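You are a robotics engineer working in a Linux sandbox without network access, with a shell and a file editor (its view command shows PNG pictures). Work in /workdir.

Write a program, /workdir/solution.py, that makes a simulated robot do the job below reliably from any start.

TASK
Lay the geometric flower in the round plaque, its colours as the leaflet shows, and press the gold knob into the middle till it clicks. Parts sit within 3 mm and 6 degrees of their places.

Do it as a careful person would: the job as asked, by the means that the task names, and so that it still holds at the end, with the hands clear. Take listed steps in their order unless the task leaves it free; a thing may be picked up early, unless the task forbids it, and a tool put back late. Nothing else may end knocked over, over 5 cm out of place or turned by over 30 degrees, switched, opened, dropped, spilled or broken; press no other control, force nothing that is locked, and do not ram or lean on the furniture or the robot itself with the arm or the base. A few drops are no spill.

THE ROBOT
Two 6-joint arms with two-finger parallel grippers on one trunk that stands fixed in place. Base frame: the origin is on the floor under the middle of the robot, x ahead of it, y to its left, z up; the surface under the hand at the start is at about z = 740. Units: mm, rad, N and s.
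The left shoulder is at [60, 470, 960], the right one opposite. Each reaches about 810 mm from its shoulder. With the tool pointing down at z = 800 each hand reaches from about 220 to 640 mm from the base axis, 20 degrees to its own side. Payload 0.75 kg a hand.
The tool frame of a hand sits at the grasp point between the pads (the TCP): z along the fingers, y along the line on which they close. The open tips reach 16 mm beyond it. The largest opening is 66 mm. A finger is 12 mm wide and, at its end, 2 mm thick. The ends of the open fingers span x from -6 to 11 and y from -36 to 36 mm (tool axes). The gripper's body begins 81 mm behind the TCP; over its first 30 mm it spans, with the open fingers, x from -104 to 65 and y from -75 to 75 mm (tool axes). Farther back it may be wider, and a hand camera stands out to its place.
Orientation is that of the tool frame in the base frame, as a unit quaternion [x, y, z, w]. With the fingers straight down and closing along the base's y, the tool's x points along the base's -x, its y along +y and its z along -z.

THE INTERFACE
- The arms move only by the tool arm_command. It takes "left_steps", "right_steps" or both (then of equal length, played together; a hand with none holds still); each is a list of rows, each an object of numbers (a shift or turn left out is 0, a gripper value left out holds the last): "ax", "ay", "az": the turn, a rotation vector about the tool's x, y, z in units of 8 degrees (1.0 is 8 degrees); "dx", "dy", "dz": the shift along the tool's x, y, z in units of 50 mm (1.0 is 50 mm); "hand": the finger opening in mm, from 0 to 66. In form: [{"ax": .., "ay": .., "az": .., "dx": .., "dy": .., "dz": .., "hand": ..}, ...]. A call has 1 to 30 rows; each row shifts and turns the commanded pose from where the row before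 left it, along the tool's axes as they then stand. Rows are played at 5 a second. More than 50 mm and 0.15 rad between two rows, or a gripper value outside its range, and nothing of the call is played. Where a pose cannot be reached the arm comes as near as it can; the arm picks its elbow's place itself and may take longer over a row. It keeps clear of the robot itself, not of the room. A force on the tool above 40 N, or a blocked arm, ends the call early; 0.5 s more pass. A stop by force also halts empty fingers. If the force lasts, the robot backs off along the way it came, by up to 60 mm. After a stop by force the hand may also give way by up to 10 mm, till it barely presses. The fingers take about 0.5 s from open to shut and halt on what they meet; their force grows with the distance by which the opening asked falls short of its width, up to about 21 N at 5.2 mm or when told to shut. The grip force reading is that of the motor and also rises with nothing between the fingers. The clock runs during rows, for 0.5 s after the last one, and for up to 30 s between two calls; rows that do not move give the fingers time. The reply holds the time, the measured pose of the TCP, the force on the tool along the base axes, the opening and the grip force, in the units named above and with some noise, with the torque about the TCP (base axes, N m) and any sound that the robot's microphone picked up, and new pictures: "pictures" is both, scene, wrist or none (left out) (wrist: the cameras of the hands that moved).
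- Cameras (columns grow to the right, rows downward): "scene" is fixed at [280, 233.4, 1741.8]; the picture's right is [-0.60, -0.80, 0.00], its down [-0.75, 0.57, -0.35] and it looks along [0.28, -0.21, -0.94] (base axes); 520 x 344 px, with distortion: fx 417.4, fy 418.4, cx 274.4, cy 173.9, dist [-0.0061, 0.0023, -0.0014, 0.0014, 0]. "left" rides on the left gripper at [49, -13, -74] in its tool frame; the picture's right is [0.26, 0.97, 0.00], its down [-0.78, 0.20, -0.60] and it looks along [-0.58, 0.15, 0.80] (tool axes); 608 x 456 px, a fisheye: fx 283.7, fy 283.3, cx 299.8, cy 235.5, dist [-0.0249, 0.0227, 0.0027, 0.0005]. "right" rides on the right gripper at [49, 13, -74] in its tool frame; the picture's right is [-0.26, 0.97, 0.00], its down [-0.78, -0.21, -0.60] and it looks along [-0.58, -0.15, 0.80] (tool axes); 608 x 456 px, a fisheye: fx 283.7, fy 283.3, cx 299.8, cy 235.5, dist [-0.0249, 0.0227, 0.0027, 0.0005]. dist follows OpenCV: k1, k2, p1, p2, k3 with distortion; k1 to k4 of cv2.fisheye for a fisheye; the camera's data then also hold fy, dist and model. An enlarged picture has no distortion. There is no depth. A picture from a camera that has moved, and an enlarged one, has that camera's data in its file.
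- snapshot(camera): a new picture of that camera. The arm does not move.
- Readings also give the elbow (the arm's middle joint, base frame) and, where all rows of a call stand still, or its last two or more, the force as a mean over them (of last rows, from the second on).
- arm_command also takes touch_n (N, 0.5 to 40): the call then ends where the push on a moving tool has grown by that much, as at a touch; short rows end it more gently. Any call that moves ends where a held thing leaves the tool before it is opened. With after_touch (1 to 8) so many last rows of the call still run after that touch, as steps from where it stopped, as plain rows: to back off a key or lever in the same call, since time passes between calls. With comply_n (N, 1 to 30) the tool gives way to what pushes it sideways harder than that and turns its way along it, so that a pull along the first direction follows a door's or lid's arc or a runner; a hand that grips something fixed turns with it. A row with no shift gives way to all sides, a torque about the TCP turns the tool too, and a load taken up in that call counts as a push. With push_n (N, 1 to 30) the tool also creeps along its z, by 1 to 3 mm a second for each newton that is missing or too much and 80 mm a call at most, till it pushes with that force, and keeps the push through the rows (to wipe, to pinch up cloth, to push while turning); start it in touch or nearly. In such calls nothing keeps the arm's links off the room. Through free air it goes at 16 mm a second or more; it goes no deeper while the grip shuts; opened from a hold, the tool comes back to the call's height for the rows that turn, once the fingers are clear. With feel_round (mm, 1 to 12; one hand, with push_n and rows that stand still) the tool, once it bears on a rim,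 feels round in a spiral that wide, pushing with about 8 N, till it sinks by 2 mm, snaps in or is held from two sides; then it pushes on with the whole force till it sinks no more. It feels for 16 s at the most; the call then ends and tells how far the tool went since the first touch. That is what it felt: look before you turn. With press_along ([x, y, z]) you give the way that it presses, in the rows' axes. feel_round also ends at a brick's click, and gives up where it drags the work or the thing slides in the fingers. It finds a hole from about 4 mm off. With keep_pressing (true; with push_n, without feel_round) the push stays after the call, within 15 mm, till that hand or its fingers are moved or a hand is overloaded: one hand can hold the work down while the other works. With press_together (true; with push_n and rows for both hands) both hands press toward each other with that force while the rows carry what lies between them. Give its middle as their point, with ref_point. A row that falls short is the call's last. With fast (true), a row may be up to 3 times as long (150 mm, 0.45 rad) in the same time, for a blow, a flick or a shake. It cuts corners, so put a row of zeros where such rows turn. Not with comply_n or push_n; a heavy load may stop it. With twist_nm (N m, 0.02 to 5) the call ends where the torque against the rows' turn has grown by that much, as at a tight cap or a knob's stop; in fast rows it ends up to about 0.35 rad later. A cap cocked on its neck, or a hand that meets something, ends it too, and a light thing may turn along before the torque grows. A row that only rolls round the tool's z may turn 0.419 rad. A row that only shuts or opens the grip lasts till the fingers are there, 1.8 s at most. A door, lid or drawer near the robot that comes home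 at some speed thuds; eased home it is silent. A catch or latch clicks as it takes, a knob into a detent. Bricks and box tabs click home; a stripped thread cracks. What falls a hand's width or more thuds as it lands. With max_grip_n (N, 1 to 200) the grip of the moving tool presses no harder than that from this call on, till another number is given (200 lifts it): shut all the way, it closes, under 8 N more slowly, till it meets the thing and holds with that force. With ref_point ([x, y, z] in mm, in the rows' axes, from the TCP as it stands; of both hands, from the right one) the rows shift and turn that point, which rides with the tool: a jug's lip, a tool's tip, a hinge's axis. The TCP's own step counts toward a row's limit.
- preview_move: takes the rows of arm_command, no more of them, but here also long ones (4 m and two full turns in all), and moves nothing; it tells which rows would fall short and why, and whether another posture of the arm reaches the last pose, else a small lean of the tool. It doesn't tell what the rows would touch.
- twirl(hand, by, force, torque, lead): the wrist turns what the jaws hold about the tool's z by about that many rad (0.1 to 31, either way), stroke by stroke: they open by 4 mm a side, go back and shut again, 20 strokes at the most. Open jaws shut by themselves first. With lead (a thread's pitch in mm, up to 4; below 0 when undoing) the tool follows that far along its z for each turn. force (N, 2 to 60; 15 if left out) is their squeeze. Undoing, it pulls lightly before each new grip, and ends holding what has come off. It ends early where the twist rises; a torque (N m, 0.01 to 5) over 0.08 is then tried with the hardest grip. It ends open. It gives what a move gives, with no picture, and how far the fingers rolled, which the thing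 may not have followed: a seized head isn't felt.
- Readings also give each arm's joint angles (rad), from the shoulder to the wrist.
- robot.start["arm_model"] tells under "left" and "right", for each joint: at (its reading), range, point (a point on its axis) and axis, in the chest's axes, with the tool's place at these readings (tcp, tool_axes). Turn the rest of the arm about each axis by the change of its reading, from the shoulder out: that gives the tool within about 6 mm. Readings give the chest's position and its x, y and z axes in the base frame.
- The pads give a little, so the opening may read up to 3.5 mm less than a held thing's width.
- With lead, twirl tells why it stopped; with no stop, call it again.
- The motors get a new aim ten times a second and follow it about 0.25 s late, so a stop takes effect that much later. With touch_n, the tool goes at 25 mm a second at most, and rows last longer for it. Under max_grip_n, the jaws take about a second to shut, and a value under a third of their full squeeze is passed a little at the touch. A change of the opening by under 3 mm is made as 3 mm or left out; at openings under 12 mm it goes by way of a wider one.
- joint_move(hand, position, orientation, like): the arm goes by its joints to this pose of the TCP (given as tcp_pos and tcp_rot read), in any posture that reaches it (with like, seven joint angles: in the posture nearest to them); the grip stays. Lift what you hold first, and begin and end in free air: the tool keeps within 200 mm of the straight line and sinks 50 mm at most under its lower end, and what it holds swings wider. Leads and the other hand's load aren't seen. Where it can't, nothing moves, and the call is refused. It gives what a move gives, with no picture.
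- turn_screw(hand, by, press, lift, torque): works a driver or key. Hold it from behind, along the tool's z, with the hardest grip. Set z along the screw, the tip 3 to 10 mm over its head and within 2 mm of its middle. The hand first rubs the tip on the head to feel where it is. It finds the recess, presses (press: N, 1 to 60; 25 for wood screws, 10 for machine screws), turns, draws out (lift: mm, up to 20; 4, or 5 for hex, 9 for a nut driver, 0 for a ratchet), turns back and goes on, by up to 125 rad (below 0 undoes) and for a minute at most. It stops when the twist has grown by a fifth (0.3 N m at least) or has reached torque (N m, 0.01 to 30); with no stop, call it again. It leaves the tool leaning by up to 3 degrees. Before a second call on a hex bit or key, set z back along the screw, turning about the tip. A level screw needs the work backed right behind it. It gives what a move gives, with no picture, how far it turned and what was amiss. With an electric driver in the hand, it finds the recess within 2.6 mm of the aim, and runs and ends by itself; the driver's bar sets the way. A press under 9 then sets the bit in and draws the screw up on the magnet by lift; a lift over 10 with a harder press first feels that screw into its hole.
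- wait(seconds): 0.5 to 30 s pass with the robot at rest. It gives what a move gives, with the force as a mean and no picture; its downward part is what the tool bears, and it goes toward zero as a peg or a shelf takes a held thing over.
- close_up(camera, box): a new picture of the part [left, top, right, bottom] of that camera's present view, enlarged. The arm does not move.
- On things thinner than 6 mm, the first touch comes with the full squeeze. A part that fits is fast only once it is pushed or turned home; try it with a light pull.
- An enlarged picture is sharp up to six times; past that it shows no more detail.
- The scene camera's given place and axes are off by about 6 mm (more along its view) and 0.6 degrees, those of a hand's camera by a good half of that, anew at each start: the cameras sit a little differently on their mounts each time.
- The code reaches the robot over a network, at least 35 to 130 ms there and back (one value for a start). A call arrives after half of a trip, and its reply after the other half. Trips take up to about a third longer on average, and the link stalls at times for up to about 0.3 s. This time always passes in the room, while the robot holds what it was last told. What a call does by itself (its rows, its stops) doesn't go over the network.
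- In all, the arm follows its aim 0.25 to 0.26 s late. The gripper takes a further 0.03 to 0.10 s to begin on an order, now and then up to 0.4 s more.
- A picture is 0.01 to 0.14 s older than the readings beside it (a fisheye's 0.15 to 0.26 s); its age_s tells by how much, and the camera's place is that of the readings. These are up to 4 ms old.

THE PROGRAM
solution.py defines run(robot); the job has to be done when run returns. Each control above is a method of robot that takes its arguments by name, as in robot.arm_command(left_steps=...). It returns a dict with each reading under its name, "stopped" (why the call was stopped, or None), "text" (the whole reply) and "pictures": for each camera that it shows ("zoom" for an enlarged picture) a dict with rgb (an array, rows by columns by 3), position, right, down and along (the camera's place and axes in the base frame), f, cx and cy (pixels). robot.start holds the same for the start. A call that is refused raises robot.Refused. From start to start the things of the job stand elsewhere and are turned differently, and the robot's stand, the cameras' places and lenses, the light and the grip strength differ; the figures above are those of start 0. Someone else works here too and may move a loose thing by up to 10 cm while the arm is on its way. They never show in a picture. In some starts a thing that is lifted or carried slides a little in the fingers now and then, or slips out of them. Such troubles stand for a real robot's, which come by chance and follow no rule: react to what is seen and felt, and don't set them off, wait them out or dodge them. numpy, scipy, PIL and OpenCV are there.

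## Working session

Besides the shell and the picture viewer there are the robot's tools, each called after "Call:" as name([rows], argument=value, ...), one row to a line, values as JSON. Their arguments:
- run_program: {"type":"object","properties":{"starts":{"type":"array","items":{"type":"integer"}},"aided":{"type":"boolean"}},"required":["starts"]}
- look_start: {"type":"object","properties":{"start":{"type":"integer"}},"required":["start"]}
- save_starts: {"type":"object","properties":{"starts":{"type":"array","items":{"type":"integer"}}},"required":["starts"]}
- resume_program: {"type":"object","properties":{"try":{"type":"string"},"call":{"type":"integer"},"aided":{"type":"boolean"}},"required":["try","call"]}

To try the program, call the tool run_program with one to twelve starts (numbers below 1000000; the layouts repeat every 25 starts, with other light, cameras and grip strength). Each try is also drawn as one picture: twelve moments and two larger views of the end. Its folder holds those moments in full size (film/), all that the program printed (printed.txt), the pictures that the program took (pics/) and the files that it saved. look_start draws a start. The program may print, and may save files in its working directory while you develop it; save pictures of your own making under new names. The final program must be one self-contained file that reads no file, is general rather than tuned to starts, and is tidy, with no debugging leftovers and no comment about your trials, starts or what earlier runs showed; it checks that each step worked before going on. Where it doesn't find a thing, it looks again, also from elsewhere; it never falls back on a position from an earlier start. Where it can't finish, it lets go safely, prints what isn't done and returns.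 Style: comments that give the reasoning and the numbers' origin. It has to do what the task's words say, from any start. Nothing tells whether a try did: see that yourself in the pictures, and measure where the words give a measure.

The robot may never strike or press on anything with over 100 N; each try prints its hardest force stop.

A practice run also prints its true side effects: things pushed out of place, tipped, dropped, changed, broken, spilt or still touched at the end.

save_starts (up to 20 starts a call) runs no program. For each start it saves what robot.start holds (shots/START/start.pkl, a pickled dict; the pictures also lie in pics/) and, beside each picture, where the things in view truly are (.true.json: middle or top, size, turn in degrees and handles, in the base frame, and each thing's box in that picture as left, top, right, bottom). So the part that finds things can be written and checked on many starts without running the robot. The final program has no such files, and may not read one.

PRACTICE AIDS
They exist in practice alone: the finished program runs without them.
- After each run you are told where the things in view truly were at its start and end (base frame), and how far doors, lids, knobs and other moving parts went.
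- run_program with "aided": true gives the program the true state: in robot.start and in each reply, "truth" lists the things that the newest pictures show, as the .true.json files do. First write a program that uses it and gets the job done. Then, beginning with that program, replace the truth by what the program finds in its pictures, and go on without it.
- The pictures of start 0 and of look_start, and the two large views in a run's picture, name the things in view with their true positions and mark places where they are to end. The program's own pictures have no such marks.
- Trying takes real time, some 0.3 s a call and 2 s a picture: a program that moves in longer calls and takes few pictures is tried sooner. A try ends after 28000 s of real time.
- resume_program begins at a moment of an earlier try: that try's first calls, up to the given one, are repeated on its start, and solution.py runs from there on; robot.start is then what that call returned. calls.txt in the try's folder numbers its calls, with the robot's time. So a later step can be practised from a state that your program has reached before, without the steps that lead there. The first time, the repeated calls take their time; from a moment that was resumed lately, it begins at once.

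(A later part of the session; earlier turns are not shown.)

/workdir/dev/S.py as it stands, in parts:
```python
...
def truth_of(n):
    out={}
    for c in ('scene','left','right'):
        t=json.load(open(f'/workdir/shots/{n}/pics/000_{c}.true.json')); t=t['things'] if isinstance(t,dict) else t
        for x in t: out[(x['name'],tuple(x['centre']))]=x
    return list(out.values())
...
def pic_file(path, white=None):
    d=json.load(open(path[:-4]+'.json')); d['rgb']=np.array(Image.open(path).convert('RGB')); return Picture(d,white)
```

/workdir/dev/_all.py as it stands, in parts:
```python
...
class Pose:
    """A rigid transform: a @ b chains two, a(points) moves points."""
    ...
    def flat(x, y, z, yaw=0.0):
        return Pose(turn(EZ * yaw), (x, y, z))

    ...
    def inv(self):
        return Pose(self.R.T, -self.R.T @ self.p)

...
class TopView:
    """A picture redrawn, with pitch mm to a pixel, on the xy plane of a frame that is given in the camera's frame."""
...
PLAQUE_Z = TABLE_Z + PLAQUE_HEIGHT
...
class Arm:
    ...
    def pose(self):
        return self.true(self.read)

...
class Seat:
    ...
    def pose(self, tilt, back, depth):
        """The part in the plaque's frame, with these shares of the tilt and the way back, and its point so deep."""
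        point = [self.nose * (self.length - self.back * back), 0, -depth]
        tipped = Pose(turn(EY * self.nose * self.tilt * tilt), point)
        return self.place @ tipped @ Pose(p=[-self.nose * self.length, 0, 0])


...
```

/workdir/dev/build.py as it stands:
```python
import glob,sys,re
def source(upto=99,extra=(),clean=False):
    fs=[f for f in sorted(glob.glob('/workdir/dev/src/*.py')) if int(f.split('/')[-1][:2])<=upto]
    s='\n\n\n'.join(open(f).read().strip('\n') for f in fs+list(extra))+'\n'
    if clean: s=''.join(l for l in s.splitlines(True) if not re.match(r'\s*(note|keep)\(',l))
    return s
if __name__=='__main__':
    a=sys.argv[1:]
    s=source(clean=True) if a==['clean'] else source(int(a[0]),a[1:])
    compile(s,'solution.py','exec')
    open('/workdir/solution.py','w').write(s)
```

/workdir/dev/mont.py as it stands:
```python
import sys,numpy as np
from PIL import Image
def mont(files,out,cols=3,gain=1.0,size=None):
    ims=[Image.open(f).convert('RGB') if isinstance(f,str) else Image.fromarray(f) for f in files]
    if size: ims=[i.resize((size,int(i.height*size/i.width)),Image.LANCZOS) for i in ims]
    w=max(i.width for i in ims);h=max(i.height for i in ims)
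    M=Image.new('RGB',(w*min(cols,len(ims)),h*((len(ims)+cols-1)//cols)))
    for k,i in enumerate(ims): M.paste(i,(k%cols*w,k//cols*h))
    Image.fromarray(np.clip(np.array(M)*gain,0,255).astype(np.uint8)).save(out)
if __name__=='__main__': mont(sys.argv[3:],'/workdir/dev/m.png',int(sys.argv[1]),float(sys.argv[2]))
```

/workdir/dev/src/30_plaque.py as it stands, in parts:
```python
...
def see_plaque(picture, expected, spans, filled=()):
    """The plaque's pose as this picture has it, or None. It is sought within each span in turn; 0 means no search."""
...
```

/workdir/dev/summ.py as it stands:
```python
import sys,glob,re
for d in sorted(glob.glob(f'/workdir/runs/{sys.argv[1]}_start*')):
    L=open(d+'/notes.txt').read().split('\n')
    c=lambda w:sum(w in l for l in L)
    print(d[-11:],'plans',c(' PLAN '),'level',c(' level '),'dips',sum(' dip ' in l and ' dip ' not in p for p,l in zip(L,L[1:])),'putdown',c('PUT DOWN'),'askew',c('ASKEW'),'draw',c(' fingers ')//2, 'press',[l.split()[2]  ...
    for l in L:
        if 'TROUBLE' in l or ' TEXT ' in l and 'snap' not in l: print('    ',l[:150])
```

Call:
run_program(starts=[13,14,15,16,17,18,19])

```text
start 13: the program ran to its end; ended at 854 s after 562 calls; force stops 0; side effects: none; picture: runs/026_start13/film.png
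truly, at the start (base frame, mm): round plaque middle [516.0, -12.0, 751.0], turned -94.0 degrees; yellow petal middle [399.0, 354.0, 748.0], turned -169.0 degrees; teal petal middle [478.0, 255.0, 754.0], turned -5.0 degrees; yellow petal middle [572.0, 171.0, 754.0], turned 146.0 degrees; teal petal middle [478.0, 191.0, 754.0], turned 3.0 degrees; yellow petal middle [633.0, 290.0, 754.0], turned -95.0 degrees; teal petal middle [564.0, 255.0, 754.0], turned 4.0 degrees; blue petal middle [503.0, -201.0, 754.0], turned 7.0 degrees; green petal middle [503.0, -265.0, 754.0], turned 175.0 degrees; blue petal middle [479.0, -330.0, 754.0], turned 84.0 degrees; green petal middle [664.0, -346.0, 754.0], turned 123.0 degrees; blue petal middle [580.0, -300.0, 754.0], turned 94.0 degrees; green petal middle [623.0, -219.0, 754.0], turned 71.0 degrees; gold knob middle [651.0, 169.0, 756.0], turned 65.0 degrees; wide petal board middle [548.0, -265.0, 743.0], turned -90.0 degrees; slim petal board middle [548.0, 255.0, 743.0], turned -90.0 degrees
truly, at the end (base frame, mm): round plaque middle [504.0, -13.0, 751.0], turned -94.0 degrees; yellow petal middle [500.0, -64.0, 765.0], turned 86.0 degrees; teal petal middle [546.0, -42.0, 765.0], turned 145.0 degrees; yellow petal middle [550.0, 10.0, 765.0], turned -153.0 degrees; teal petal middle [456.0, -36.0, 765.0], turned 26.0 degrees; yellow petal middle [460.0, 17.0, 765.0], turned -35.0 degrees; teal petal middle [507.0, 39.0, 765.0], turned -94.0 degrees; blue petal middle [417.0, -7.0, 765.0], turned 176.0 degrees; green petal middle [465.0, 66.0, 765.0], turned 116.0 degrees; blue petal middle [553.0, 60.0, 765.0], turned 56.0 degrees; green petal middle [454.0, -85.0, 765.0], turned -124.0 degrees; blue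 petal middle [542.0, -92.0, 765.0], turned -64.0 degrees; green petal middle [591.0, -19.0, 765.0], turned -4.0 degrees; gold knob middle [504.0, -13.0, 767.0], turned 47.0 degrees; wide petal board middle [548.0, -265.0, 743.0], turned -90.0 degrees
The flower is laid and the knob has clicked.
calls 562 t 852.5

start 14: the program ran to its end; ended at 809 s after 537 calls; force stops 0; side effects: none; picture: runs/026_start14/film.png
truly, at the start (base frame, mm): round plaque middle [547.0, 45.0, 751.0], turned -90.0 degrees; yellow petal middle [478.0, 369.0, 754.0], turned 7.0 degrees; teal petal middle [478.0, 305.0, 754.0], turned -5.0 degrees; yellow petal middle [645.0, 351.0, 754.0], turned 167.0 degrees; teal petal middle [478.0, 241.0, 754.0], turned 3.0 degrees; yellow petal middle [585.0, 252.0, 754.0], turned -130.0 degrees; teal petal middle [633.0, 415.0, 752.0], turned -138.0 degrees; blue petal middle [505.0, -140.0, 754.0], turned -58.0 degrees; green petal middle [508.0, -227.0, 754.0], turned -178.0 degrees; blue petal middle [650.0, -161.0, 754.0], turned -56.0 degrees; green petal middle [452.0, -292.0, 754.0], turned 0.0 degrees; blue petal middle [563.0, -293.0, 754.0], turned 54.0 degrees; green petal middle [671.0, -286.0, 754.0], turned 114.0 degrees; gold knob middle [673.0, 274.0, 754.0], turned 165.0 degrees; wide petal board middle [552.0, -221.0, 743.0], turned -83.0 degrees; slim petal board middle [548.0, 305.0, 743.0], turned -90.0 degrees
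truly, at the end (base frame, mm): round plaque middle [537.0, 42.0, 751.0], turned -89.0 degrees; yellow petal middle [537.0, -10.0, 765.0], turned -88.0 degrees; teal petal middle [582.0, 17.0, 765.0], turned -30.0 degrees; yellow petal middle [490.0, 67.0, 765.0], turned 150.0 degrees; teal petal middle [492.0, 15.0, 765.0], turned -149.0 degrees; yellow petal middle [580.0, 69.0, 765.0], turned -149.0 degrees; teal petal middle [535.0, 94.0, 764.0], turned 91.0 degrees; blue petal middle [582.0, -33.0, 765.0], turned -59.0 degrees; green petal middle [490.0, 117.0, 765.0], turned 121.0 degrees; blue petal middle [448.0, 40.0, 765.0], turned -179.0 degrees; green petal middle [623.0, 44.0, 765.0], turned 1.0 degrees; blue petal middle [578.0, 118.0, 765.0], turned 61.0 degrees; green petal middle [494.0, -35.0, 765.0], turned -119.0 degrees; gold knob middle [537.0, 42.0, 767.0], turned 97.0 degrees; slim petal board middle [547.0, 305.0, 743.0], turned -90.0 degrees
The flower is laid and the knob has clicked.
calls 537 t 807.8

start 15: the program ran to its end; ended at 992 s after 629 calls; force stops 0; side effects: none; picture: runs/026_start15/film.png
truly, at the start (base frame, mm): round plaque middle [540.0, 0.0, 751.0], turned 175.0 degrees; yellow petal middle [478.0, 319.0, 754.0], turned 7.0 degrees; teal petal middle [478.0, 255.0, 754.0], turned -5.0 degrees; yellow petal middle [579.0, 303.0, 754.0], turned -41.0 degrees; teal petal middle [478.0, 191.0, 754.0], turned 3.0 degrees; yellow petal middle [564.0, 191.0, 754.0], turned -2.0 degrees; teal petal middle [639.0, 320.0, 754.0], turned 80.0 degrees; blue petal middle [512.0, -197.0, 754.0], turned 120.0 degrees; green petal middle [497.0, -267.0, 754.0], turned 175.0 degrees; blue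 petal middle [587.0, -371.0, 754.0], turned -141.0 degrees; green petal middle [461.0, -361.0, 754.0], turned -150.0 degrees; blue petal middle [660.0, -221.0, 754.0], turned -11.0 degrees; green petal middle [583.0, -268.0, 754.0], turned 4.0 degrees; gold knob middle [632.0, 201.0, 756.0], turned 34.0 degrees; wide petal board middle [542.0, -267.0, 743.0], turned -90.0 degrees; slim petal board middle [548.0, 255.0, 743.0], turned -90.0 degrees
truly, at the end (base frame, mm): round plaque middle [342.0, -27.0, 751.0], turned 173.0 degrees; yellow petal middle [362.0, -74.0, 765.0], turned 113.0 degrees; teal petal middle [393.0, -33.0, 765.0], turned 174.0 degrees; yellow petal middle [374.0, 15.0, 765.0], turned 53.0 degrees; teal petal middle [312.0, -68.0, 765.0], turned -126.0 degrees; yellow petal middle [290.0, -21.0, 765.0], turned -7.0 degrees; teal petal middle [321.0, 22.0, 765.0], turned -67.0 degrees; blue petal middle [412.0, -80.0, 764.0], turned -37.0 degrees; green petal middle [273.0, 25.0, 765.0], turned 143.0 degrees; blue petal middle [352.0, 60.0, 765.0], turned 83.0 degrees; green petal middle [423.0, 8.0, 765.0], turned 23.0 degrees; blue petal middle [261.0, -61.0, 765.0], turned -157.0 degrees; green petal middle [331.0, -114.0, 765.0], turned -97.0 degrees; gold knob middle [342.0, -27.0, 767.0], turned -14.0 degrees; wide petal board middle [542.0, -268.0, 743.0], turned -90.0 degrees
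Looking again: a place is beyond the left arm's reach
Looking again: a place is beyond the left arm's reach
Looking again: a place is beyond the left arm's reach
Looking again: a place is beyond the left arm's reach
Looking again: a place is beyond the left arm's reach
The plaque is not back in its place: a place is beyond the left arm's reach
The flower is laid and the knob has clicked.
calls 629 t 992.4

start 16: the program ran to its end; ended at 860 s after 566 calls; force stops 0; side effects: none; picture: runs/026_start16/film.png
truly, at the start (base frame, mm): round plaque middle [543.0, -48.0, 751.0], turned -88.0 degrees; yellow petal middle [387.0, 326.0, 748.0], turned 123.0 degrees; teal petal middle [478.0, 205.0, 754.0], turned -5.0 degrees; yellow petal middle [481.0, 310.0, 753.0], turned 170.0 degrees; teal petal middle [478.0, 141.0, 754.0], turned 3.0 degrees; yellow petal middle [577.0, 152.0, 754.0], turned -26.0 degrees; teal petal middle [564.0, 205.0, 754.0], turned 4.0 degrees; blue petal middle [512.0, -284.0, 754.0], turned 88.0 degrees; green petal middle [673.0, -272.0, 753.0], turned -179.0 degrees; blue petal middle [460.0, -254.0, 754.0], turned -86.0 degrees; green petal middle [421.0, -370.0, 753.0], turned -25.0 degrees; blue petal middle [543.0, -356.0, 754.0], turned -20.0 degrees; green petal middle [675.0, -407.0, 752.0], turned 120.0 degrees; gold knob middle [659.0, 213.0, 756.0], turned 108.0 degrees; slim petal board middle [548.0, 205.0, 743.0], turned -90.0 degrees
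truly, at the end (base frame, mm): round plaque middle [525.0, -46.0, 751.0], turned -88.0 degrees; yellow petal middle [526.0, -98.0, 765.0], turned -88.0 degrees; teal petal middle [570.0, -70.0, 765.0], turned 151.0 degrees; yellow petal middle [568.0, -18.0, 765.0], turned -147.0 degrees; teal petal middle [480.0, -73.0, 765.0], turned -148.0 degrees; yellow petal middle [478.0, -21.0, 765.0], turned -28.0 degrees; teal petal middle [522.0, 6.0, 765.0], turned -88.0 degrees; blue petal middle [571.0, -119.0, 765.0], turned -58.0 degrees; green petal middle [483.0, -123.0, 765.0], turned -118.0 degrees; blue petal middle [565.0, 32.0, 765.0], turned 62.0 degrees; green petal middle [478.0, 28.0, 765.0], turned 122.0 degrees; blue petal middle [438.0, -49.0, 765.0], turned -178.0 degrees; green petal middle [611.0, -43.0, 765.0], turned 2.0 degrees; gold knob middle [525.0, -46.0, 767.0], turned 39.0 degrees; wide petal board middle [548.0, -315.0, 743.0], turned -90.0 degrees
   STOPPED 403 stopped in row 6 (right hand): the held thing left the tool; the comma
Looking again: stopped in row 6 (right hand): the held thing left the tool; the commanded pose is now the measured one
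The flower is laid and the knob has clicked.
calls 566 t 858.9

start 17: the program ran to its end; ended at 861 s after 543 calls; force stops 0; side effects: none; picture: runs/026_start17/film.png
truly, at the start (base frame, mm): round plaque middle [554.0, 42.0, 751.0], turned -84.0 degrees; yellow petal middle [478.0, 369.0, 754.0], turned 7.0 degrees; teal petal middle [484.0, 299.0, 754.0], turned 71.0 degrees; yellow petal middle [647.0, 346.0, 754.0], turned 178.0 degrees; teal petal middle [478.0, 241.0, 754.0], turned 3.0 degrees; yellow petal middle [543.0, 243.0, 754.0], turned -105.0 degrees; teal petal middle [564.0, 305.0, 754.0], turned 4.0 degrees; blue petal middle [476.0, -141.0, 754.0], turned -86.0 degrees; green petal middle [671.0, -176.0, 752.0], turned 109.0 degrees; blue petal middle [589.0, -151.0, 754.0], turned -8.0 degrees; green petal middle [505.0, -309.0, 754.0], turned 103.0 degrees; blue petal middle [613.0, -261.0, 754.0], turned 171.0 degrees; green petal middle [487.0, -207.0, 754.0], turned 171.0 degrees; gold knob middle [572.0, 352.0, 756.0], turned 158.0 degrees; slim petal board middle [548.0, 305.0, 743.0], turned -90.0 degrees; wide petal board middle [548.0, -215.0, 743.0], turned -90.0 degrees
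truly, at the end (base frame, mm): round plaque middle [537.0, 39.0, 751.0], turned -83.0 degrees; yellow petal middle [543.0, -12.0, 765.0], turned -83.0 degrees; teal petal middle [584.0, 19.0, 765.0], turned -24.0 degrees; yellow petal middle [489.0, 59.0, 765.0], turned 157.0 degrees; teal petal middle [495.0, 7.0, 765.0], turned -142.0 degrees; yellow petal middle [578.0, 70.0, 765.0], turned -141.0 degrees; teal petal middle [530.0, 90.0, 765.0], turned -83.0 degrees; blue petal middle [590.0, -30.0, 765.0], turned -53.0 degrees; green petal middle [503.0, -42.0, 765.0], turned -113.0 degrees; blue petal middle [571.0, 119.0, 765.0], turned 67.0 degrees; green petal middle [623.0, 50.0, 765.0], turned 7.0 degrees; blue petal middle [450.0, 27.0, 765.0], turned -173.0 degrees; green petal middle [484.0, 108.0, 765.0], turned 127.0 degrees; gold knob middle [537.0, 39.0, 767.0], turned 71.0 degrees; slim petal board middle [548.0, 305.0, 743.0], turned -90.0 degrees
The flower is laid and the knob has clicked.
calls 543 t 859.3

start 18: the program ran to its end; ended at 993 s after 659 calls; force stops 0; side effects: none; picture: runs/026_start18/film.png
truly, at the start (base frame, mm): round plaque middle [552.0, 43.0, 751.0], turned -90.0 degrees; yellow petal middle [469.0, 360.0, 754.0], turned 11.0 degrees; teal petal middle [473.0, 296.0, 754.0], turned -1.0 degrees; yellow petal middle [600.0, 383.0, 754.0], turned 92.0 degrees; teal petal middle [477.0, 233.0, 754.0], turned 7.0 degrees; yellow petal middle [620.0, 215.0, 754.0], turned 119.0 degrees; teal petal middle [564.0, 311.0, 754.0], turned 40.0 degrees; blue petal middle [672.0, -154.0, 752.0], turned 93.0 degrees; green petal middle [469.0, -167.0, 754.0], turned 100.0 degrees; blue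 petal middle [541.0, -143.0, 754.0], turned 25.0 degrees; green petal middle [524.0, -286.0, 754.0], turned 42.0 degrees; blue petal middle [650.0, -325.0, 754.0], turned 149.0 degrees; green petal middle [600.0, -257.0, 754.0], turned -167.0 degrees; gold knob middle [548.0, 250.0, 756.0], turned -89.0 degrees; slim petal board middle [543.0, 301.0, 743.0], turned -86.0 degrees
truly, at the end (base frame, mm): round plaque middle [536.0, 42.0, 751.0], turned -84.0 degrees; yellow petal middle [540.0, -10.0, 765.0], turned -84.0 degrees; teal petal middle [582.0, 20.0, 765.0], turned -26.0 degrees; yellow petal middle [577.0, 72.0, 765.0], turned 36.0 degrees; teal petal middle [493.0, 11.0, 765.0], turned -144.0 degrees; yellow petal middle [488.0, 63.0, 765.0], turned 155.0 degrees; teal petal middle [531.0, 93.0, 765.0], turned -83.0 degrees; blue petal middle [448.0, 33.0, 765.0], turned -175.0 degrees; green petal middle [484.0, 113.0, 765.0], turned 126.0 degrees; blue petal middle [572.0, 121.0, 765.0], turned 66.0 degrees; green petal middle [622.0, 50.0, 765.0], turned 6.0 degrees; blue petal middle [586.0, -30.0, 765.0], turned -54.0 degrees; green petal middle [499.0, -38.0, 765.0], turned -115.0 degrees; gold knob middle [536.0, 42.0, 767.0], turned -92.0 degrees; slim petal board middle [543.0, 301.0, 743.0], turned -86.0 degrees
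Looking again: a blue petal did not come between the fingers
Looking again: a gold knob does not lie in its pocket
The flower is laid and the knob has clicked.
calls 659 t 991.8

start 19: the program ran to its end; ended at 891 s after 610 calls; force stops 0; side effects: none; picture: runs/026_start19/film.png
truly, at the start (base frame, mm): round plaque middle [558.0, -5.0, 751.0], turned -90.0 degrees; yellow petal middle [472.0, 321.0, 754.0], turned 77.0 degrees; teal petal middle [478.0, 242.0, 754.0], turned 3.0 degrees; yellow petal middle [593.0, 325.0, 754.0], turned -35.0 degrees; teal petal middle [487.0, 179.0, 754.0], turned 11.0 degrees; yellow petal middle [551.0, 251.0, 754.0], turned -140.0 degrees; teal petal middle [648.0, 251.0, 754.0], turned -61.0 degrees; blue petal middle [485.0, -177.0, 754.0], turned 129.0 degrees; green petal middle [472.0, -279.0, 754.0], turned -126.0 degrees; blue petal middle [670.0, -256.0, 752.0], turned 104.0 degrees; green petal middle [473.0, -368.0, 754.0], turned 68.0 degrees; blue petal middle [589.0, -329.0, 754.0], turned 180.0 degrees; green petal middle [595.0, -225.0, 754.0], turned -51.0 degrees; gold knob middle [615.0, 151.0, 754.0], turned 20.0 degrees; slim petal board middle [548.0, 252.0, 743.0], turned -82.0 degrees; wide petal board middle [546.0, -266.0, 743.0], turned -88.0 degrees
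truly, at the end (base frame, mm): round plaque middle [543.0, -5.0, 751.0], turned -89.0 degrees; yellow petal middle [543.0, -56.0, 765.0], turned -89.0 degrees; teal petal middle [587.0, -30.0, 765.0], turned -31.0 degrees; yellow petal middle [497.0, 21.0, 765.0], turned 150.0 degrees; teal petal middle [498.0, -31.0, 765.0], turned -149.0 degrees; yellow petal middle [587.0, 22.0, 765.0], turned -148.0 degrees; teal petal middle [542.0, 47.0, 765.0], turned -89.0 degrees; blue petal middle [585.0, 72.0, 765.0], turned 61.0 degrees; green petal middle [498.0, 71.0, 765.0], turned 121.0 degrees; blue petal middle [456.0, -6.0, 765.0], turned -179.0 degrees; green petal middle [630.0, -4.0, 765.0], turned 1.0 degrees; blue petal middle [587.0, -79.0, 765.0], turned -59.0 degrees; green petal middle [499.0, -81.0, 765.0], turned -119.0 degrees; gold knob middle [615.0, 151.0, 754.0], turned 20.0 degrees; wide petal board middle [546.0, -266.0, 743.0], turned -89.0 degrees
Looking again: a place is beyond the right arm's reach
Looking again: a place is beyond the right arm's reach
Looking again: a place is beyond the right arm's reach
Looking again: a place is beyond the right arm's reach
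Looking again: a place is beyond the right arm's reach
Looking again: a place is beyond the right arm's reach
Looking again: a place is beyond the right arm's reach
Looking again: a place is beyond the right arm's reach
Looking again: a place is beyond the right arm's reach
Looking again: a place is beyond the right arm's reach
Giving up: a place is beyond the right arm's reach
Not laid: gold knob
The knob has not clicked.
calls 610 t 889.3
```

```bash
cd /workdir/dev; python3 - <<'E'
from S import *
for n in range(20):
    print(n,[(x['centre'],x.get('turn_deg',x.get('turn'))) for x in truth_of(n) if 'plaque' in x['name']], [(x['centre'],x.get('turn_deg',x.get('turn'))) for x in truth_of(n) if 'leaflet' in x['name']])
E
python3 summ.py 026 | cut -c1-130 | uniq; tail -60 ../runs/026_start19/notes.txt | grep -v seated | cut -c1-170 | head -30; grep -n -E "DRAW|BACK|plaque" ../runs/026_start15/notes.txt | cut -c1-150 | tail -32
```

```text
0 [([558.0, -5.0, 751.0], None)] []
1 [([508.0, -46.0, 751.0], None)] []
2 [([523.0, 111.0, 751.0], None)] []
3 [([558.0, -5.0, 751.0], None)] []
4 [([488.0, -53.0, 751.0], None)] []
5 [([558.0, -55.0, 751.0], None)] []
6 [([558.0, -5.0, 751.0], None)] []
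7 [([558.0, -5.0, 751.0], None)] []
8 [([583.0, -59.0, 751.0], None)] []
9 [([558.0, 45.0, 751.0], None)] []
10 [([558.0, 45.0, 751.0], None)] []
11 [([561.0, -17.0, 751.0], None)] []
12 [([558.0, 8.0, 751.0], None)] []
13 [([516.0, -12.0, 751.0], None)] []
14 [([547.0, 45.0, 751.0], None)] []
15 [([540.0, 0.0, 751.0], None)] []
16 [([543.0, -48.0, 751.0], None)] []
17 [([554.0, 42.0, 751.0], None)] []
18 [([552.0, 43.0, 751.0], None)] []
19 [([558.0, -5.0, 751.0], None)] []
026_start13 plans 14 level 16 dips 16 putdown 1 askew 0 draw 2 press ['18']
026_start14 plans 14 level 14 dips 14 putdown 1 askew 0 draw 2 press ['8']
026_start15 plans 14 level 17 dips 17 putdown 1 askew 0 draw 1 press ['23']
     551 TROUBLE a place is beyond the left arm's reach 
     569 TROUBLE a place is beyond the left arm's reach 
     587 TROUBLE a place is beyond the left arm's reach 
     605 TROUBLE a place is beyond the left arm's reach 
     623 TROUBLE a place is beyond the left arm's reach 
026_start16 plans 14 level 14 dips 16 putdown 1 askew 0 draw 2 press ['28']
     403 TROUBLE stopped in row 6 (right hand): the held thing left the tool; the commanded pose is now the measured one 
026_start17 plans 14 level 14 dips 14 putdown 1 askew 0 draw 2 press ['18']
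026_start18 plans 17 level 15 dips 15 putdown 2 askew 0 draw 3 press ['8']
     334 TROUBLE a blue petal did not come between the fingers 
     511 TROUBLE a gold knob does not lie in its pocket 
026_start19 plans 13 level 12 dips 12 putdown 1 askew 0 draw 2 press []
     441 TROUBLE a place is beyond the right arm's reach 
     454 TROUBLE a place is beyond the right arm's reach 
     467 TROUBLE a place is beyond the right arm's reach 
     480 TROUBLE a place is beyond the right arm's reach 
     493 TROUBLE a place is beyond the right arm's reach 
     506 TROUBLE a place is beyond the right arm's reach 
     519 TROUBLE a place is beyond the right arm's reach 
     532 TROUBLE a place is beyond the right arm's reach 
     545 TROUBLE a place is beyond the right arm's reach 
     558 TROUBLE a place is beyond the right arm's reach 
553 DRAW [360.8, -12.7, 762.0] 30.3 goal [362.0, -15.0, 762.0] 29.8
558 TROUBLE a place is beyond the right arm's reach 
562 scene plaque 594 [360.7, -12.9, 762.8] [-0.2, -0.1, 30.3]
566 BACK [360.8, -12.7, 762.0] 30.3 home [551.9, -14.6, 762.0] 29.8
572 plaque 0 158 [-1.6, 1.1, -0.8] [-0.0, -0.3, 0.1]
574 fingers [0.4, -0.2, -10.8] [8.3, 0.7, 5.3] 0.1
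576 plaque 0 222 [-0.1, -2.9, -0.4] [0.0, -0.1, -0.0]
578 fingers [1.2, 0.5, -10.3] [1.7, 2.6, 5.1] 0.3
578 slide 0.0 [[271.0, 93.9, 750.3], [271.0, -119.0, 751.1]] [([8.3, 0.7, 5.3], [-0.3, 0.5, 2.0]), ([1.7, 2.6, 5.1], [1.1, 0.9, 1.8])]
579 slide 7.3 [[278.8, 95.4, 747.6], [277.8, -122.1, 746.9]] [([5.2, 2.4, 3.4], [-1.7, 3.4, 1.5]), ([-2.4, -0.3, 1.7], [-3.1, -3.3, 1.1])]
580 slide 12.6 [[284.9, 95.6, 747.5], [282.3, -121.9, 746.6]] [([0.7, 2.0, 3.3], [-5.2, 6.5, 3.8]), ([-8.9, -0.6, 1.1], [-6.3, -6.2, 2.8])]
581 slide 12.7 [[284.9, 95.9, 747.4], [282.4, -122.1, 747.3]] [([-9.2, 1.9, 2.4], [-12.3, 12.3, 12.6]), ([-20.2, -1.0, 0.9], [-14.7, -14.8, 12.9])]
582 slide 27.5 [[298.2, 96.4, 747.8], [298.8, -121.2, 747.2]] [([-4.4, 2.4, 0.8], [-8.4, 7.6, 4.9]), ([-13.3, -0.5, -1.2], [-10.2, -10.2, 5.3])]
583 slide 37.9 [[307.1, 95.5, 748.5], [310.5, -122.0, 748.0]] [([-6.4, 2.2, 0.7], [-10.6, 9.1, 5.1]), ([-12.3, -0.8, -1.7], [-9.2, -8.7, 2.5])]
584 slide 45.9 [[314.4, 94.8, 749.4], [319.3, -122.5, 749.5]] [([-10.8, 1.3, 0.9], [-13.1, 12.5, 7.8]), ([-13.7, -1.5, -0.5], [-11.8, -10.7, 5.7])]
585 slide 59.5 [[329.5, 95.4, 749.7], [331.4, -121.2, 750.1]] [([-7.8, 1.4, 0.3], [-10.3, 8.6, 4.6]), ([-11.4, -0.9, -0.6], [-10.0, -9.9, 5.3])]
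586 slide 71.0 [[341.6, 95.5, 750.0], [342.4, -121.3, 750.8]] [([-7.1, 2.0, 0.4], [-11.6, 9.9, 5.1]), ([-10.9, -0.7, -0.3], [-10.1, -9.6, 5.3])]
587 slide 81.5 [[353.0, 95.4, 750.5], [352.0, -121.2, 751.2]] [([-6.8, 2.6, 0.8], [-10.6, 10.6, 5.7]), ([-12.1, -0.1, -0.1], [-11.8, -9.8, 6.9])]
588 slide 90.3 [[361.0, 94.5, 751.0], [361.6, -122.1, 752.1]] [([-9.3, 2.3, 1.1], [-15.2, 13.4, 11.1]), ([-13.6, -0.5, 0.3], [-13.4, -13.1, 7.4])]
589 slide 100.3 [[371.3, 94.5, 752.1], [371.2, -121.7, 752.8]] [([-9.2, 2.3, 0.8], [-14.6, 13.9, 8.6]), ([-13.9, -0.3, 0.6], [-15.9, -13.0, 10.5])]
590 slide 113.0 [[384.5, 94.8, 752.9], [383.4, -121.4, 752.8]] [([-6.1, 2.8, 1.2], [-12.4, 11.0, 6.2]), ([-12.0, -0.0, -0.2], [-13.4, -9.7, 8.5])]
591 slide 124.1 [[395.5, 94.6, 752.8], [394.6, -121.1, 753.1]] [([-5.8, 3.3, 1.5], [-13.9, 11.6, 7.3]), ([-12.1, 0.8, -0.4], [-13.5, -11.1, 6.3])]
592 slide 134.8 [[405.7, 93.5, 753.6], [405.8, -122.0, 754.1]] [([-6.3, 3.0, 2.4], [-14.9, 13.8, 11.0]), ([-12.1, 0.4, 0.9], [-14.1, -11.0, 8.1])]
593 slide 146.9 [[418.0, 93.5, 753.7], [417.6, -121.9, 754.5]] [([-4.2, 2.9, 2.0], [-13.3, 11.2, 8.4]), ([-10.5, 0.2, 1.4], [-13.8, -11.3, 7.6])]
594 slide 158.3 [[429.3, 92.7, 753.9], [429.2, -122.5, 754.4]] [([-3.9, 2.1, 2.3], [-15.3, 12.1, 12.4]), ([-10.0, -0.5, 1.6], [-14.7, -12.2, 9.8])]
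595 slide 166.9 [[437.7, 92.8, 754.8], [437.9, -122.2, 755.0]] [([-5.5, 1.8, 2.4], [-14.6, 12.4, 9.1]), ([-11.3, -0.8, 2.0], [-17.9, -15.1, 12.0])]
596 slide 175.5 [[446.2, 93.1, 755.0], [446.7, -122.0, 755.4]] [([-4.6, 1.9, 2.8], [-15.8, 12.5, 10.3]), ([-10.2, -0.9, 1.7], [-16.6, -13.8, 10.3])]
597 slide 186.8 [[457.3, 92.7, 755.3], [458.2, -122.2, 755.6]] [([-3.1, 1.6, 3.2], [-15.7, 13.2, 11.0]), ([-8.2, -1.2, 1.9], [-13.8, -12.2, 9.5])]
598 slide 197.7 [[468.2, 92.6, 755.6], [469.1, -122.6, 755.9]] [([-2.4, 1.5, 3.4], [-14.6, 11.7, 8.9]), ([-7.2, -1.8, 2.4], [-14.0, -12.8, 8.9])]
599 slide 197.9 [[468.4, 92.7, 755.5], [469.3, -122.6, 755.9]] [([-5.7, 1.1, 3.8], [-18.3, 14.1, 11.0]), ([-10.0, -2.3, 2.7], [-18.5, -14.2, 12.3])]
409:423 plaque 0 213 [0.2, 0.3, 0.6] [-0.2, 0.1, -0.0]
416:433 plaque 0 241 [-0.4, -0.6, 0.4] [0.1, -0.2, 0.0]
418:433 DRAW [362.1, -15.7, 762.0] 53.2 goal [362.0, -15.0, 762.0] 54.5
428:445 plaque 0 192 [-1.6, 0.5, -0.2] [0.3, 0.0, 0.1]
432:448 plaque 0 175 [0.0, -0.0, -0.5] [0.3, -0.0, 0.0]
440:459 plaque 0 290 [0.2, -0.2, -0.0] [-0.0, -0.3, -0.1]
442:459 DRAW [360.8, -15.4, 762.0] 53.2 goal [362.0, -15.0, 762.0] 54.5
453:472 plaque 0 184 [0.9, -1.2, -0.9] [-0.1, 0.1, -0.0]
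457:475 plaque 0 157 [-0.1, -0.0, -0.6] [-0.1, 0.1, 0.0]
465:486 plaque 0 268 [-0.6, 0.2, -0.4] [-0.1, -0.2, 0.0]
467:490 scene plaque 614 [362.1, -16.4, 763.6] [-0.2, 0.1, 53.2]
480:494 DRAW [362.4, -16.3, 762.0] 53.2 goal [362.0, -15.0, 762.0] 54.5
488:509 plaque 0 287 [-0.1, -1.1, -0.7] [-0.1, -0.0, 0.1]
491:512 plaque 0 261 [0.2, -0.3, -0.8] [-0.1, -0.0, 0.0]
497:521 plaque 0 341 [0.0, -0.1, -0.7] [-0.0, -0.1, -0.1]
499:523 plaque 0 363 [-0.1, -0.2, 0.1] [-0.0, -0.0, -0.0]
506:535 scene plaque 609 [362.1, -16.4, 763.8] [-0.1, 0.1, 53.2]
519:541 scene plaque 599 [362.1, -16.4, 763.7] [-0.2, 0.1, 53.2]
532:545 BACK [362.4, -16.3, 762.0] 53.2 home [558.3, 10.3, 762.0] 54.5
533:551 plaque 0 217 [-0.5, 0.0, -1.6] [-0.2, -0.1, 0.2]
535:559 scene plaque 604 [362.1, -16.4, 763.8] [-0.3, 0.1, 53.2]
548:563 BACK [362.4, -16.3, 762.0] 53.2 home [558.3, 10.3, 762.0] 54.5
549:569 plaque 0 220 [-0.6, 0.3, -1.4] [-0.2, -0.2, 0.2]
551:577 scene plaque 605 [362.1, -16.4, 763.6] [-0.2, 0.1, 53.2]
564:581 BACK [362.4, -16.3, 762.0] 53.2 home [558.3, 10.3, 762.0] 54.5
565:587 plaque 0 212 [-0.7, 0.0, -1.6] [-0.1, -0.2, 0.2]
567:595 scene plaque 601 [362.1, -16.4, 763.8] [-0.3, 0.1, 53.2]
580:599 BACK [362.4, -16.3, 762.0] 53.2 home [558.3, 10.3, 762.0] 54.5
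581:605 plaque 0 220 [-0.7, 0.3, -1.5] [-0.1, -0.2, 0.2]
583:613 scene plaque 604 [362.1, -16.4, 763.8] [-0.2, 0.1, 53.2]
596:617 BACK [362.4, -16.3, 762.0] 53.2 home [558.3, 10.3, 762.0] 54.5
597:623 plaque 0 221 [-0.5, 0.2, -1.3] [-0.1, -0.2, 0.2]
```

View /workdir/runs/026_start19/film.png

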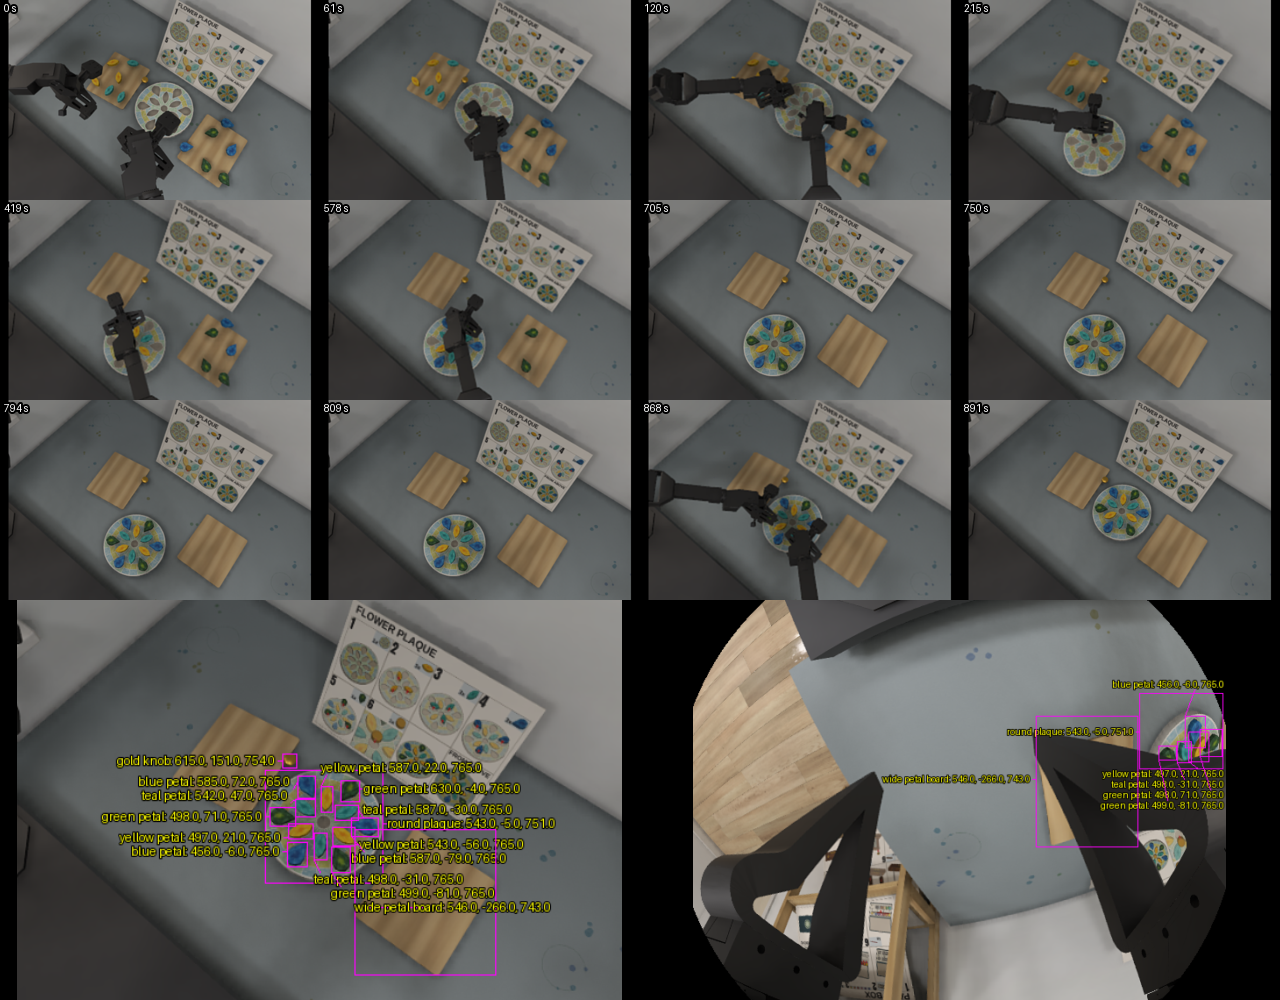

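```bash
cd /workdir/dev; cat src/62_leaflet.py src/55_calib.py; ls ../runs/026_start15/pics | head -30; python3 - <<'E'
from S import *
for n in range(20):
    print(n,[{k:v for k,v in x.items() if 'turn' in k} for x in truth_of(n) if 'plaque' in x['name']],end='; ')
E
```

```text
# The leaflet leans against the wall behind the work. This plane only serves to undo the slant of the view:
# the flower is searched for all over it. Its print is 93 mm across, the plaque 248.
LEAFLET_X, LEAFLET_Z, LEAFLET_LEAN = 808.0, 873.0, 0.56
PAGE_X, PAGE_Y = (-190, 60), (-340, 340)
PRINT_SCALE = 93 / 248


def leaflet_plane(y, yaw=0.0):
    """A frame on the page, with x up the page: the print lies in it as the plaque lies before the robot."""
    return Pose(turn(EZ * yaw) @ turn(EY * (LEAFLET_LEAN - math.pi / 2)), (LEAFLET_X, y, LEAFLET_Z))


def printed_flower(yaw, pitch):
    """How dark the finished flower is printed: white paper, pale mosaic, strong parts."""
    scale = PRINT_SCALE / pitch
    half = int(1.06 * PLAQUE_RADIUS * scale)
    image = np.zeros((2 * half + 1, 2 * half + 1), np.uint8)
    cv2.circle(image, (half, half), round(PLAQUE_RADIUS * scale), 80, -1, cv2.LINE_AA)
    for outline, place in POCKETS:
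        corners = (Pose.flat(0, 0, 0, yaw) @ place)(lifted(outline))[:, :2] * scale + half
        cv2.fillConvexPoly(image, np.int32(16 * corners), 200, cv2.LINE_AA, 4)
    return image.astype(np.float32)


def read_flower(picture, y, pitch=1.5):
    """The leaflet's finished flower as its turn and the kind of part in each pocket, or None."""
    matches = []
    for leaflet_yaw in np.arange(-5, 6) * 0.05:
        view = TopView(picture, picture.pose.inv() @ leaflet_plane(y, leaflet_yaw), PAGE_X, PAGE_Y, pitch)
        dark = -np.log(view.rgb.min(2) + 8)
        for yaw in np.arange(12) * SIXTH / 12:
            drawn = printed_flower(yaw, pitch)
            _, score, _, corner = cv2.minMaxLoc(cv2.matchTemplate(dark, drawn, cv2.TM_CCOEFF_NORMED))
            matches.append((score, view, yaw, np.add(corner, len(drawn) // 2)))
    score, view, yaw, middle = max(matches, key=lambda match: match[0])
    spots = Pose.flat(*middle, 0, yaw)([place.p * PRINT_SCALE / pitch for _, place in POCKETS[:12]])
    colours = np.array([cv2.getRectSubPix(view.rgb, (3, 3), (x, y)).mean((0, 1)) for x, y, _ in spots])
    kinds = []
    for ring, (first, second) in ((colours[:6], (YELLOW, TEAL)), (colours[6:], (BLUE, GREEN))):
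        likeness = colour_contrast(ring, first.colour) - colour_contrast(ring, second.colour)
        ranked = np.sort(likeness)
        note('leaflet', f2(score), f1(math.degrees(yaw)), f1(view.place(*middle)), f2(likeness))
        # There are three parts of each colour, so the ring has to fall into two clear threes.
        if score < 0.5 or ranked[3] - ranked[2] < max(0.3, 0.4 * np.ptp(ranked)):
            return None
        kinds += [first if value > ranked[2] else second for value in likeness]
    return yaw, kinds + [KNOB]
def fit_errors(arm, views, plaque, touch=None):
    """Set the arm's errors so that all views agree on one plaque pose, and the tips lie on it at the touch.

    The spreads follow the robot's data: a few degrees in all, a few millimetres, 0.4 degrees for the camera.
    A view of the plaque is good to 0.5 mm and 0.1 degrees; each one's largest miss is returned in these units.
    """
    spread = np.r_[[0.04] * 6, [6.0] * 3, 0.007, 0.007, 0.001, [3.0] * 3]

    def misses(errors):
        mount, out = arm.camera_mount(errors), []
        for read, seen in views:
            camera = arm.true(read, errors) @ mount
            expected = plaque @ seen.inv()
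            out += [(camera.p - expected.p) / 0.5, turn_vector(camera.R @ expected.R.T) / 0.002]
        if touch:
            out.append([(mount @ touch).inv()(FINGERTIP)[2] / 0.1])
        return np.concatenate(out + [errors / spread])

    fit = least_squares(misses, arm.errors, x_scale=spread, loss="soft_l1", f_scale=2)
    note(arm.side, 'dq', f2(np.degrees(fit.x[:6])), 'shift', f1(fit.x[6:9]), 'cam', f2(np.degrees(fit.x[9:12])), f1(fit.x[12:]), 'res', f1(abs(fit.fun[:6 * len(views)].reshape(-1, 6)).max(1)))
    arm.errors = fit.x
    return abs(fit.fun[:6 * len(views)]).reshape(-1, 6).max(1)


# Views of the plaque as (ahead, aside, height, roll, lean). The first is high, where large errors matter least.
# They differ in every joint, most of all in the roll, which tells the camera's mount from the wrist.
CALIBRATION_VIEWS = ((-30, 0, 180, 0, 0), (-40, 0, 120, 0.5, 0), (0, 60, 90, -2, 0), (20, 0, 80, 0, 0.25),
                     (0, -60, 90, 2, 0), (-70, 0, 70, 0.6, -0.1), (0, 0, 70, -0.6, 0))


def calibrate(arm, plaque):
    """Find where the hand and its camera truly are, from several views of the plaque and one touch on it."""
    arm.errors = np.zeros(15)
    bearing = arm.bearing(plaque.p)
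    out, side = level(bearing), level(bearing + math.pi / 2)
    middle = plaque.p - out * max(0, apart(plaque.p, arm.shoulder) - 545)  # as far out as the hand stays upright
    views, misses = [], []
    for ahead, aside, height, roll, lean in CALIBRATION_VIEWS:
        point = middle + ahead * out + aside * side + height * EZ
        point[0] = max(point[0], 300)
        arm.move(arm.reaching(point, bearing + roll, 0.03, lean), grip=66, rest=3)
        picture = arm.look()
        # Each view improves the errors, so that the next one needs less of a search.
        seen = see_plaque(picture, plaque, (25, 12, 0) if views else (75, 40, 20))
        if seen:
            if arm.white is None:
                arm.white = grout_white(picture, seen)
            views.append((picture.read, picture.pose.inv() @ seen))
            misses = fit_errors(arm, views, plaque)
    while len(views) > 5 and max(misses) > 4:
        del views[np.argmax(misses)]
        misses = fit_errors(arm, views, plaque)
    if len(views) < 5 or max(misses) > 8:
        raise Trouble("the views of the plaque do not agree")
    # The views leave the fingertips' height open by about 7 mm, as the camera's mount is not exact.
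    # They are set down on the olive ring, which has flat tiles 30 mm wide between the pockets.
    spots = [p for p in (plaque(89 * level(k * SIXTH)) for k in range(6)) if p[0] > 300]
    spot = min(spots, key=lambda p: apart(p, arm.shoulder))
    top = arm.tips_at(spot, heading(plaque.p - spot), 0.1)
    arm.steer(top.shifted(EZ * 35), top.shifted(EZ * 10), step=15, grip=20)
    if not arm.feel_down(28):
        raise Trouble("the fingers did not touch the plaque")
    note('pressed', f1(arm.pose.p - top.p), f1(arm.lag), f1(arm.force))
    picture = arm.look()
    seen = see_plaque(picture, plaque, (0, 10))
    if seen is None:
        raise Trouble("the plaque is not where it was seen")
    arm.move(top.shifted(EZ * 70), grip=66)
    fit_errors(arm, views, plaque, touch=picture.pose.inv() @ seen)
000_left.json
000_left.png
000_right.json
000_right.png
000_scene.json
000_scene.png
006_scene.json
006_scene.png
007_zoom.json
007_zoom.png
008_scene.json
008_scene.png
009_zoom.json
009_zoom.png
010_zoom.json
010_zoom.png
011_zoom.json
011_zoom.png
012_zoom.json
012_zoom.png
016_left.json
016_left.png
018_left.json
018_left.png
021_left.json
021_left.png
024_left.json
024_left.png
027_left.json
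027_left.png
0 [{}]; 1 [{}]; 2 [{}]; 3 [{}]; 4 [{}]; 5 [{}]; 6 [{}]; 7 [{}]; 8 [{}]; 9 [{}]; 10 [{}]; 11 [{}]; 12 [{}]; 13 [{}]; 14 [{}]; 15 [{}]; 16 [{}]; 17 [{}]; 18 [{}]; 19 [{}]; 
```

```bash
cd /workdir/dev; python3 - <<'E'
from S import *
print(truth_of(15)[0])
print([[x.get('yaw_deg',x.get('yaw')) for x in truth_of(n) if 'plaque' in x['name']] for n in range(20)])
ims=[]
for f in ('016_left','018_left'):
    p=pic_file('/workdir/runs/026_start15/pics/'+f+'.png')
    pl=see_plaque(p,Pose.flat(540,0,PLAQUE_Z,math.radians(175)),(75,40,20))
    v=TopView(p,p.pose.inv()@pl,(-128,128),(-128,128),0.4)
    ims.append(np.clip(v.rgb*1.3,0,255).astype(np.uint8))
Image.fromarray(np.hstack(ims)).save('z.png')
E
```

```text
{'name': 'round plaque', 'centre': [540.0, 0.0, 751.0], 'size': [248.0, 248.0, 22.0], 'yaw': 175.0, 'tilt': 0, 'foot_top_z': [740.0, 762.0], 'box': [377, 84, 544, 262]}
[[-90.0], [-89.0], [-92.0], [-90.0], [1.0], [-90.0], [-90.0], [-90.0], [96.0], [-90.0], [-93.0], [-92.0], [-86.0], [-94.0], [-90.0], [175.0], [-88.0], [-84.0], [-90.0], [-90.0]]
```

View /workdir/dev/z.png

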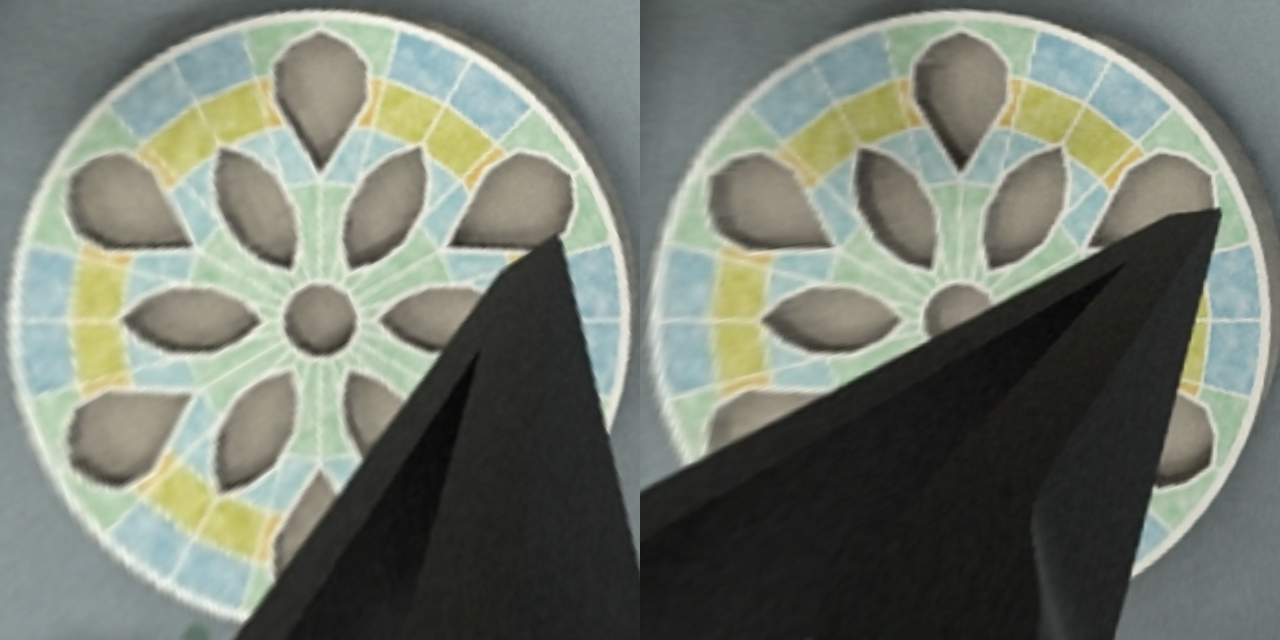

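Call:
look_start(start=15)

```text
time_s: 0.0
left_tcp_pos: [332.0, 119.8, 1008.6]
left_tcp_rot: [0.002, 1.0, 0.007, -0.005]
left_contact_force: [1.2, 0.3, -0.4]
left_wrist_torque: [0.01, 0.01, 0.02]
left_width: 66.0
left_grip_force: 0.0
left_joint angles: [0.911, 0.307, 0.0, 1.328, 0.0, 1.524, 0.906]
left_elbow: [151.0, 352.8, 1228.2]
right_tcp_pos: [367.8, -197.1, 994.7]
right_tcp_rot: [-0.001, 1.0, -0.005, -0.005]
right_contact_force: [-0.1, 0.1, -0.6]
right_wrist_torque: [-0.01, -0.02, 0.03]
right_width: 66.0
right_grip_force: 0.0
right_joint angles: [0.726, 0.201, 0.0, 1.529, 0.0, 1.428, 0.723]
right_elbow: [147.9, -392.0, 1242.2]
chest position: [0.0, -0.1, 960.1]
chest axes: [[1.0, 0.0, 0.0], [0.0, 1.0, 0.0], [0.0, 0.0, 1.0]]
pictures: runs/027_start15/pics/000_scene.png, runs/027_start15/pics/000_right.png, runs/027_start15/pics/000_left.png
```

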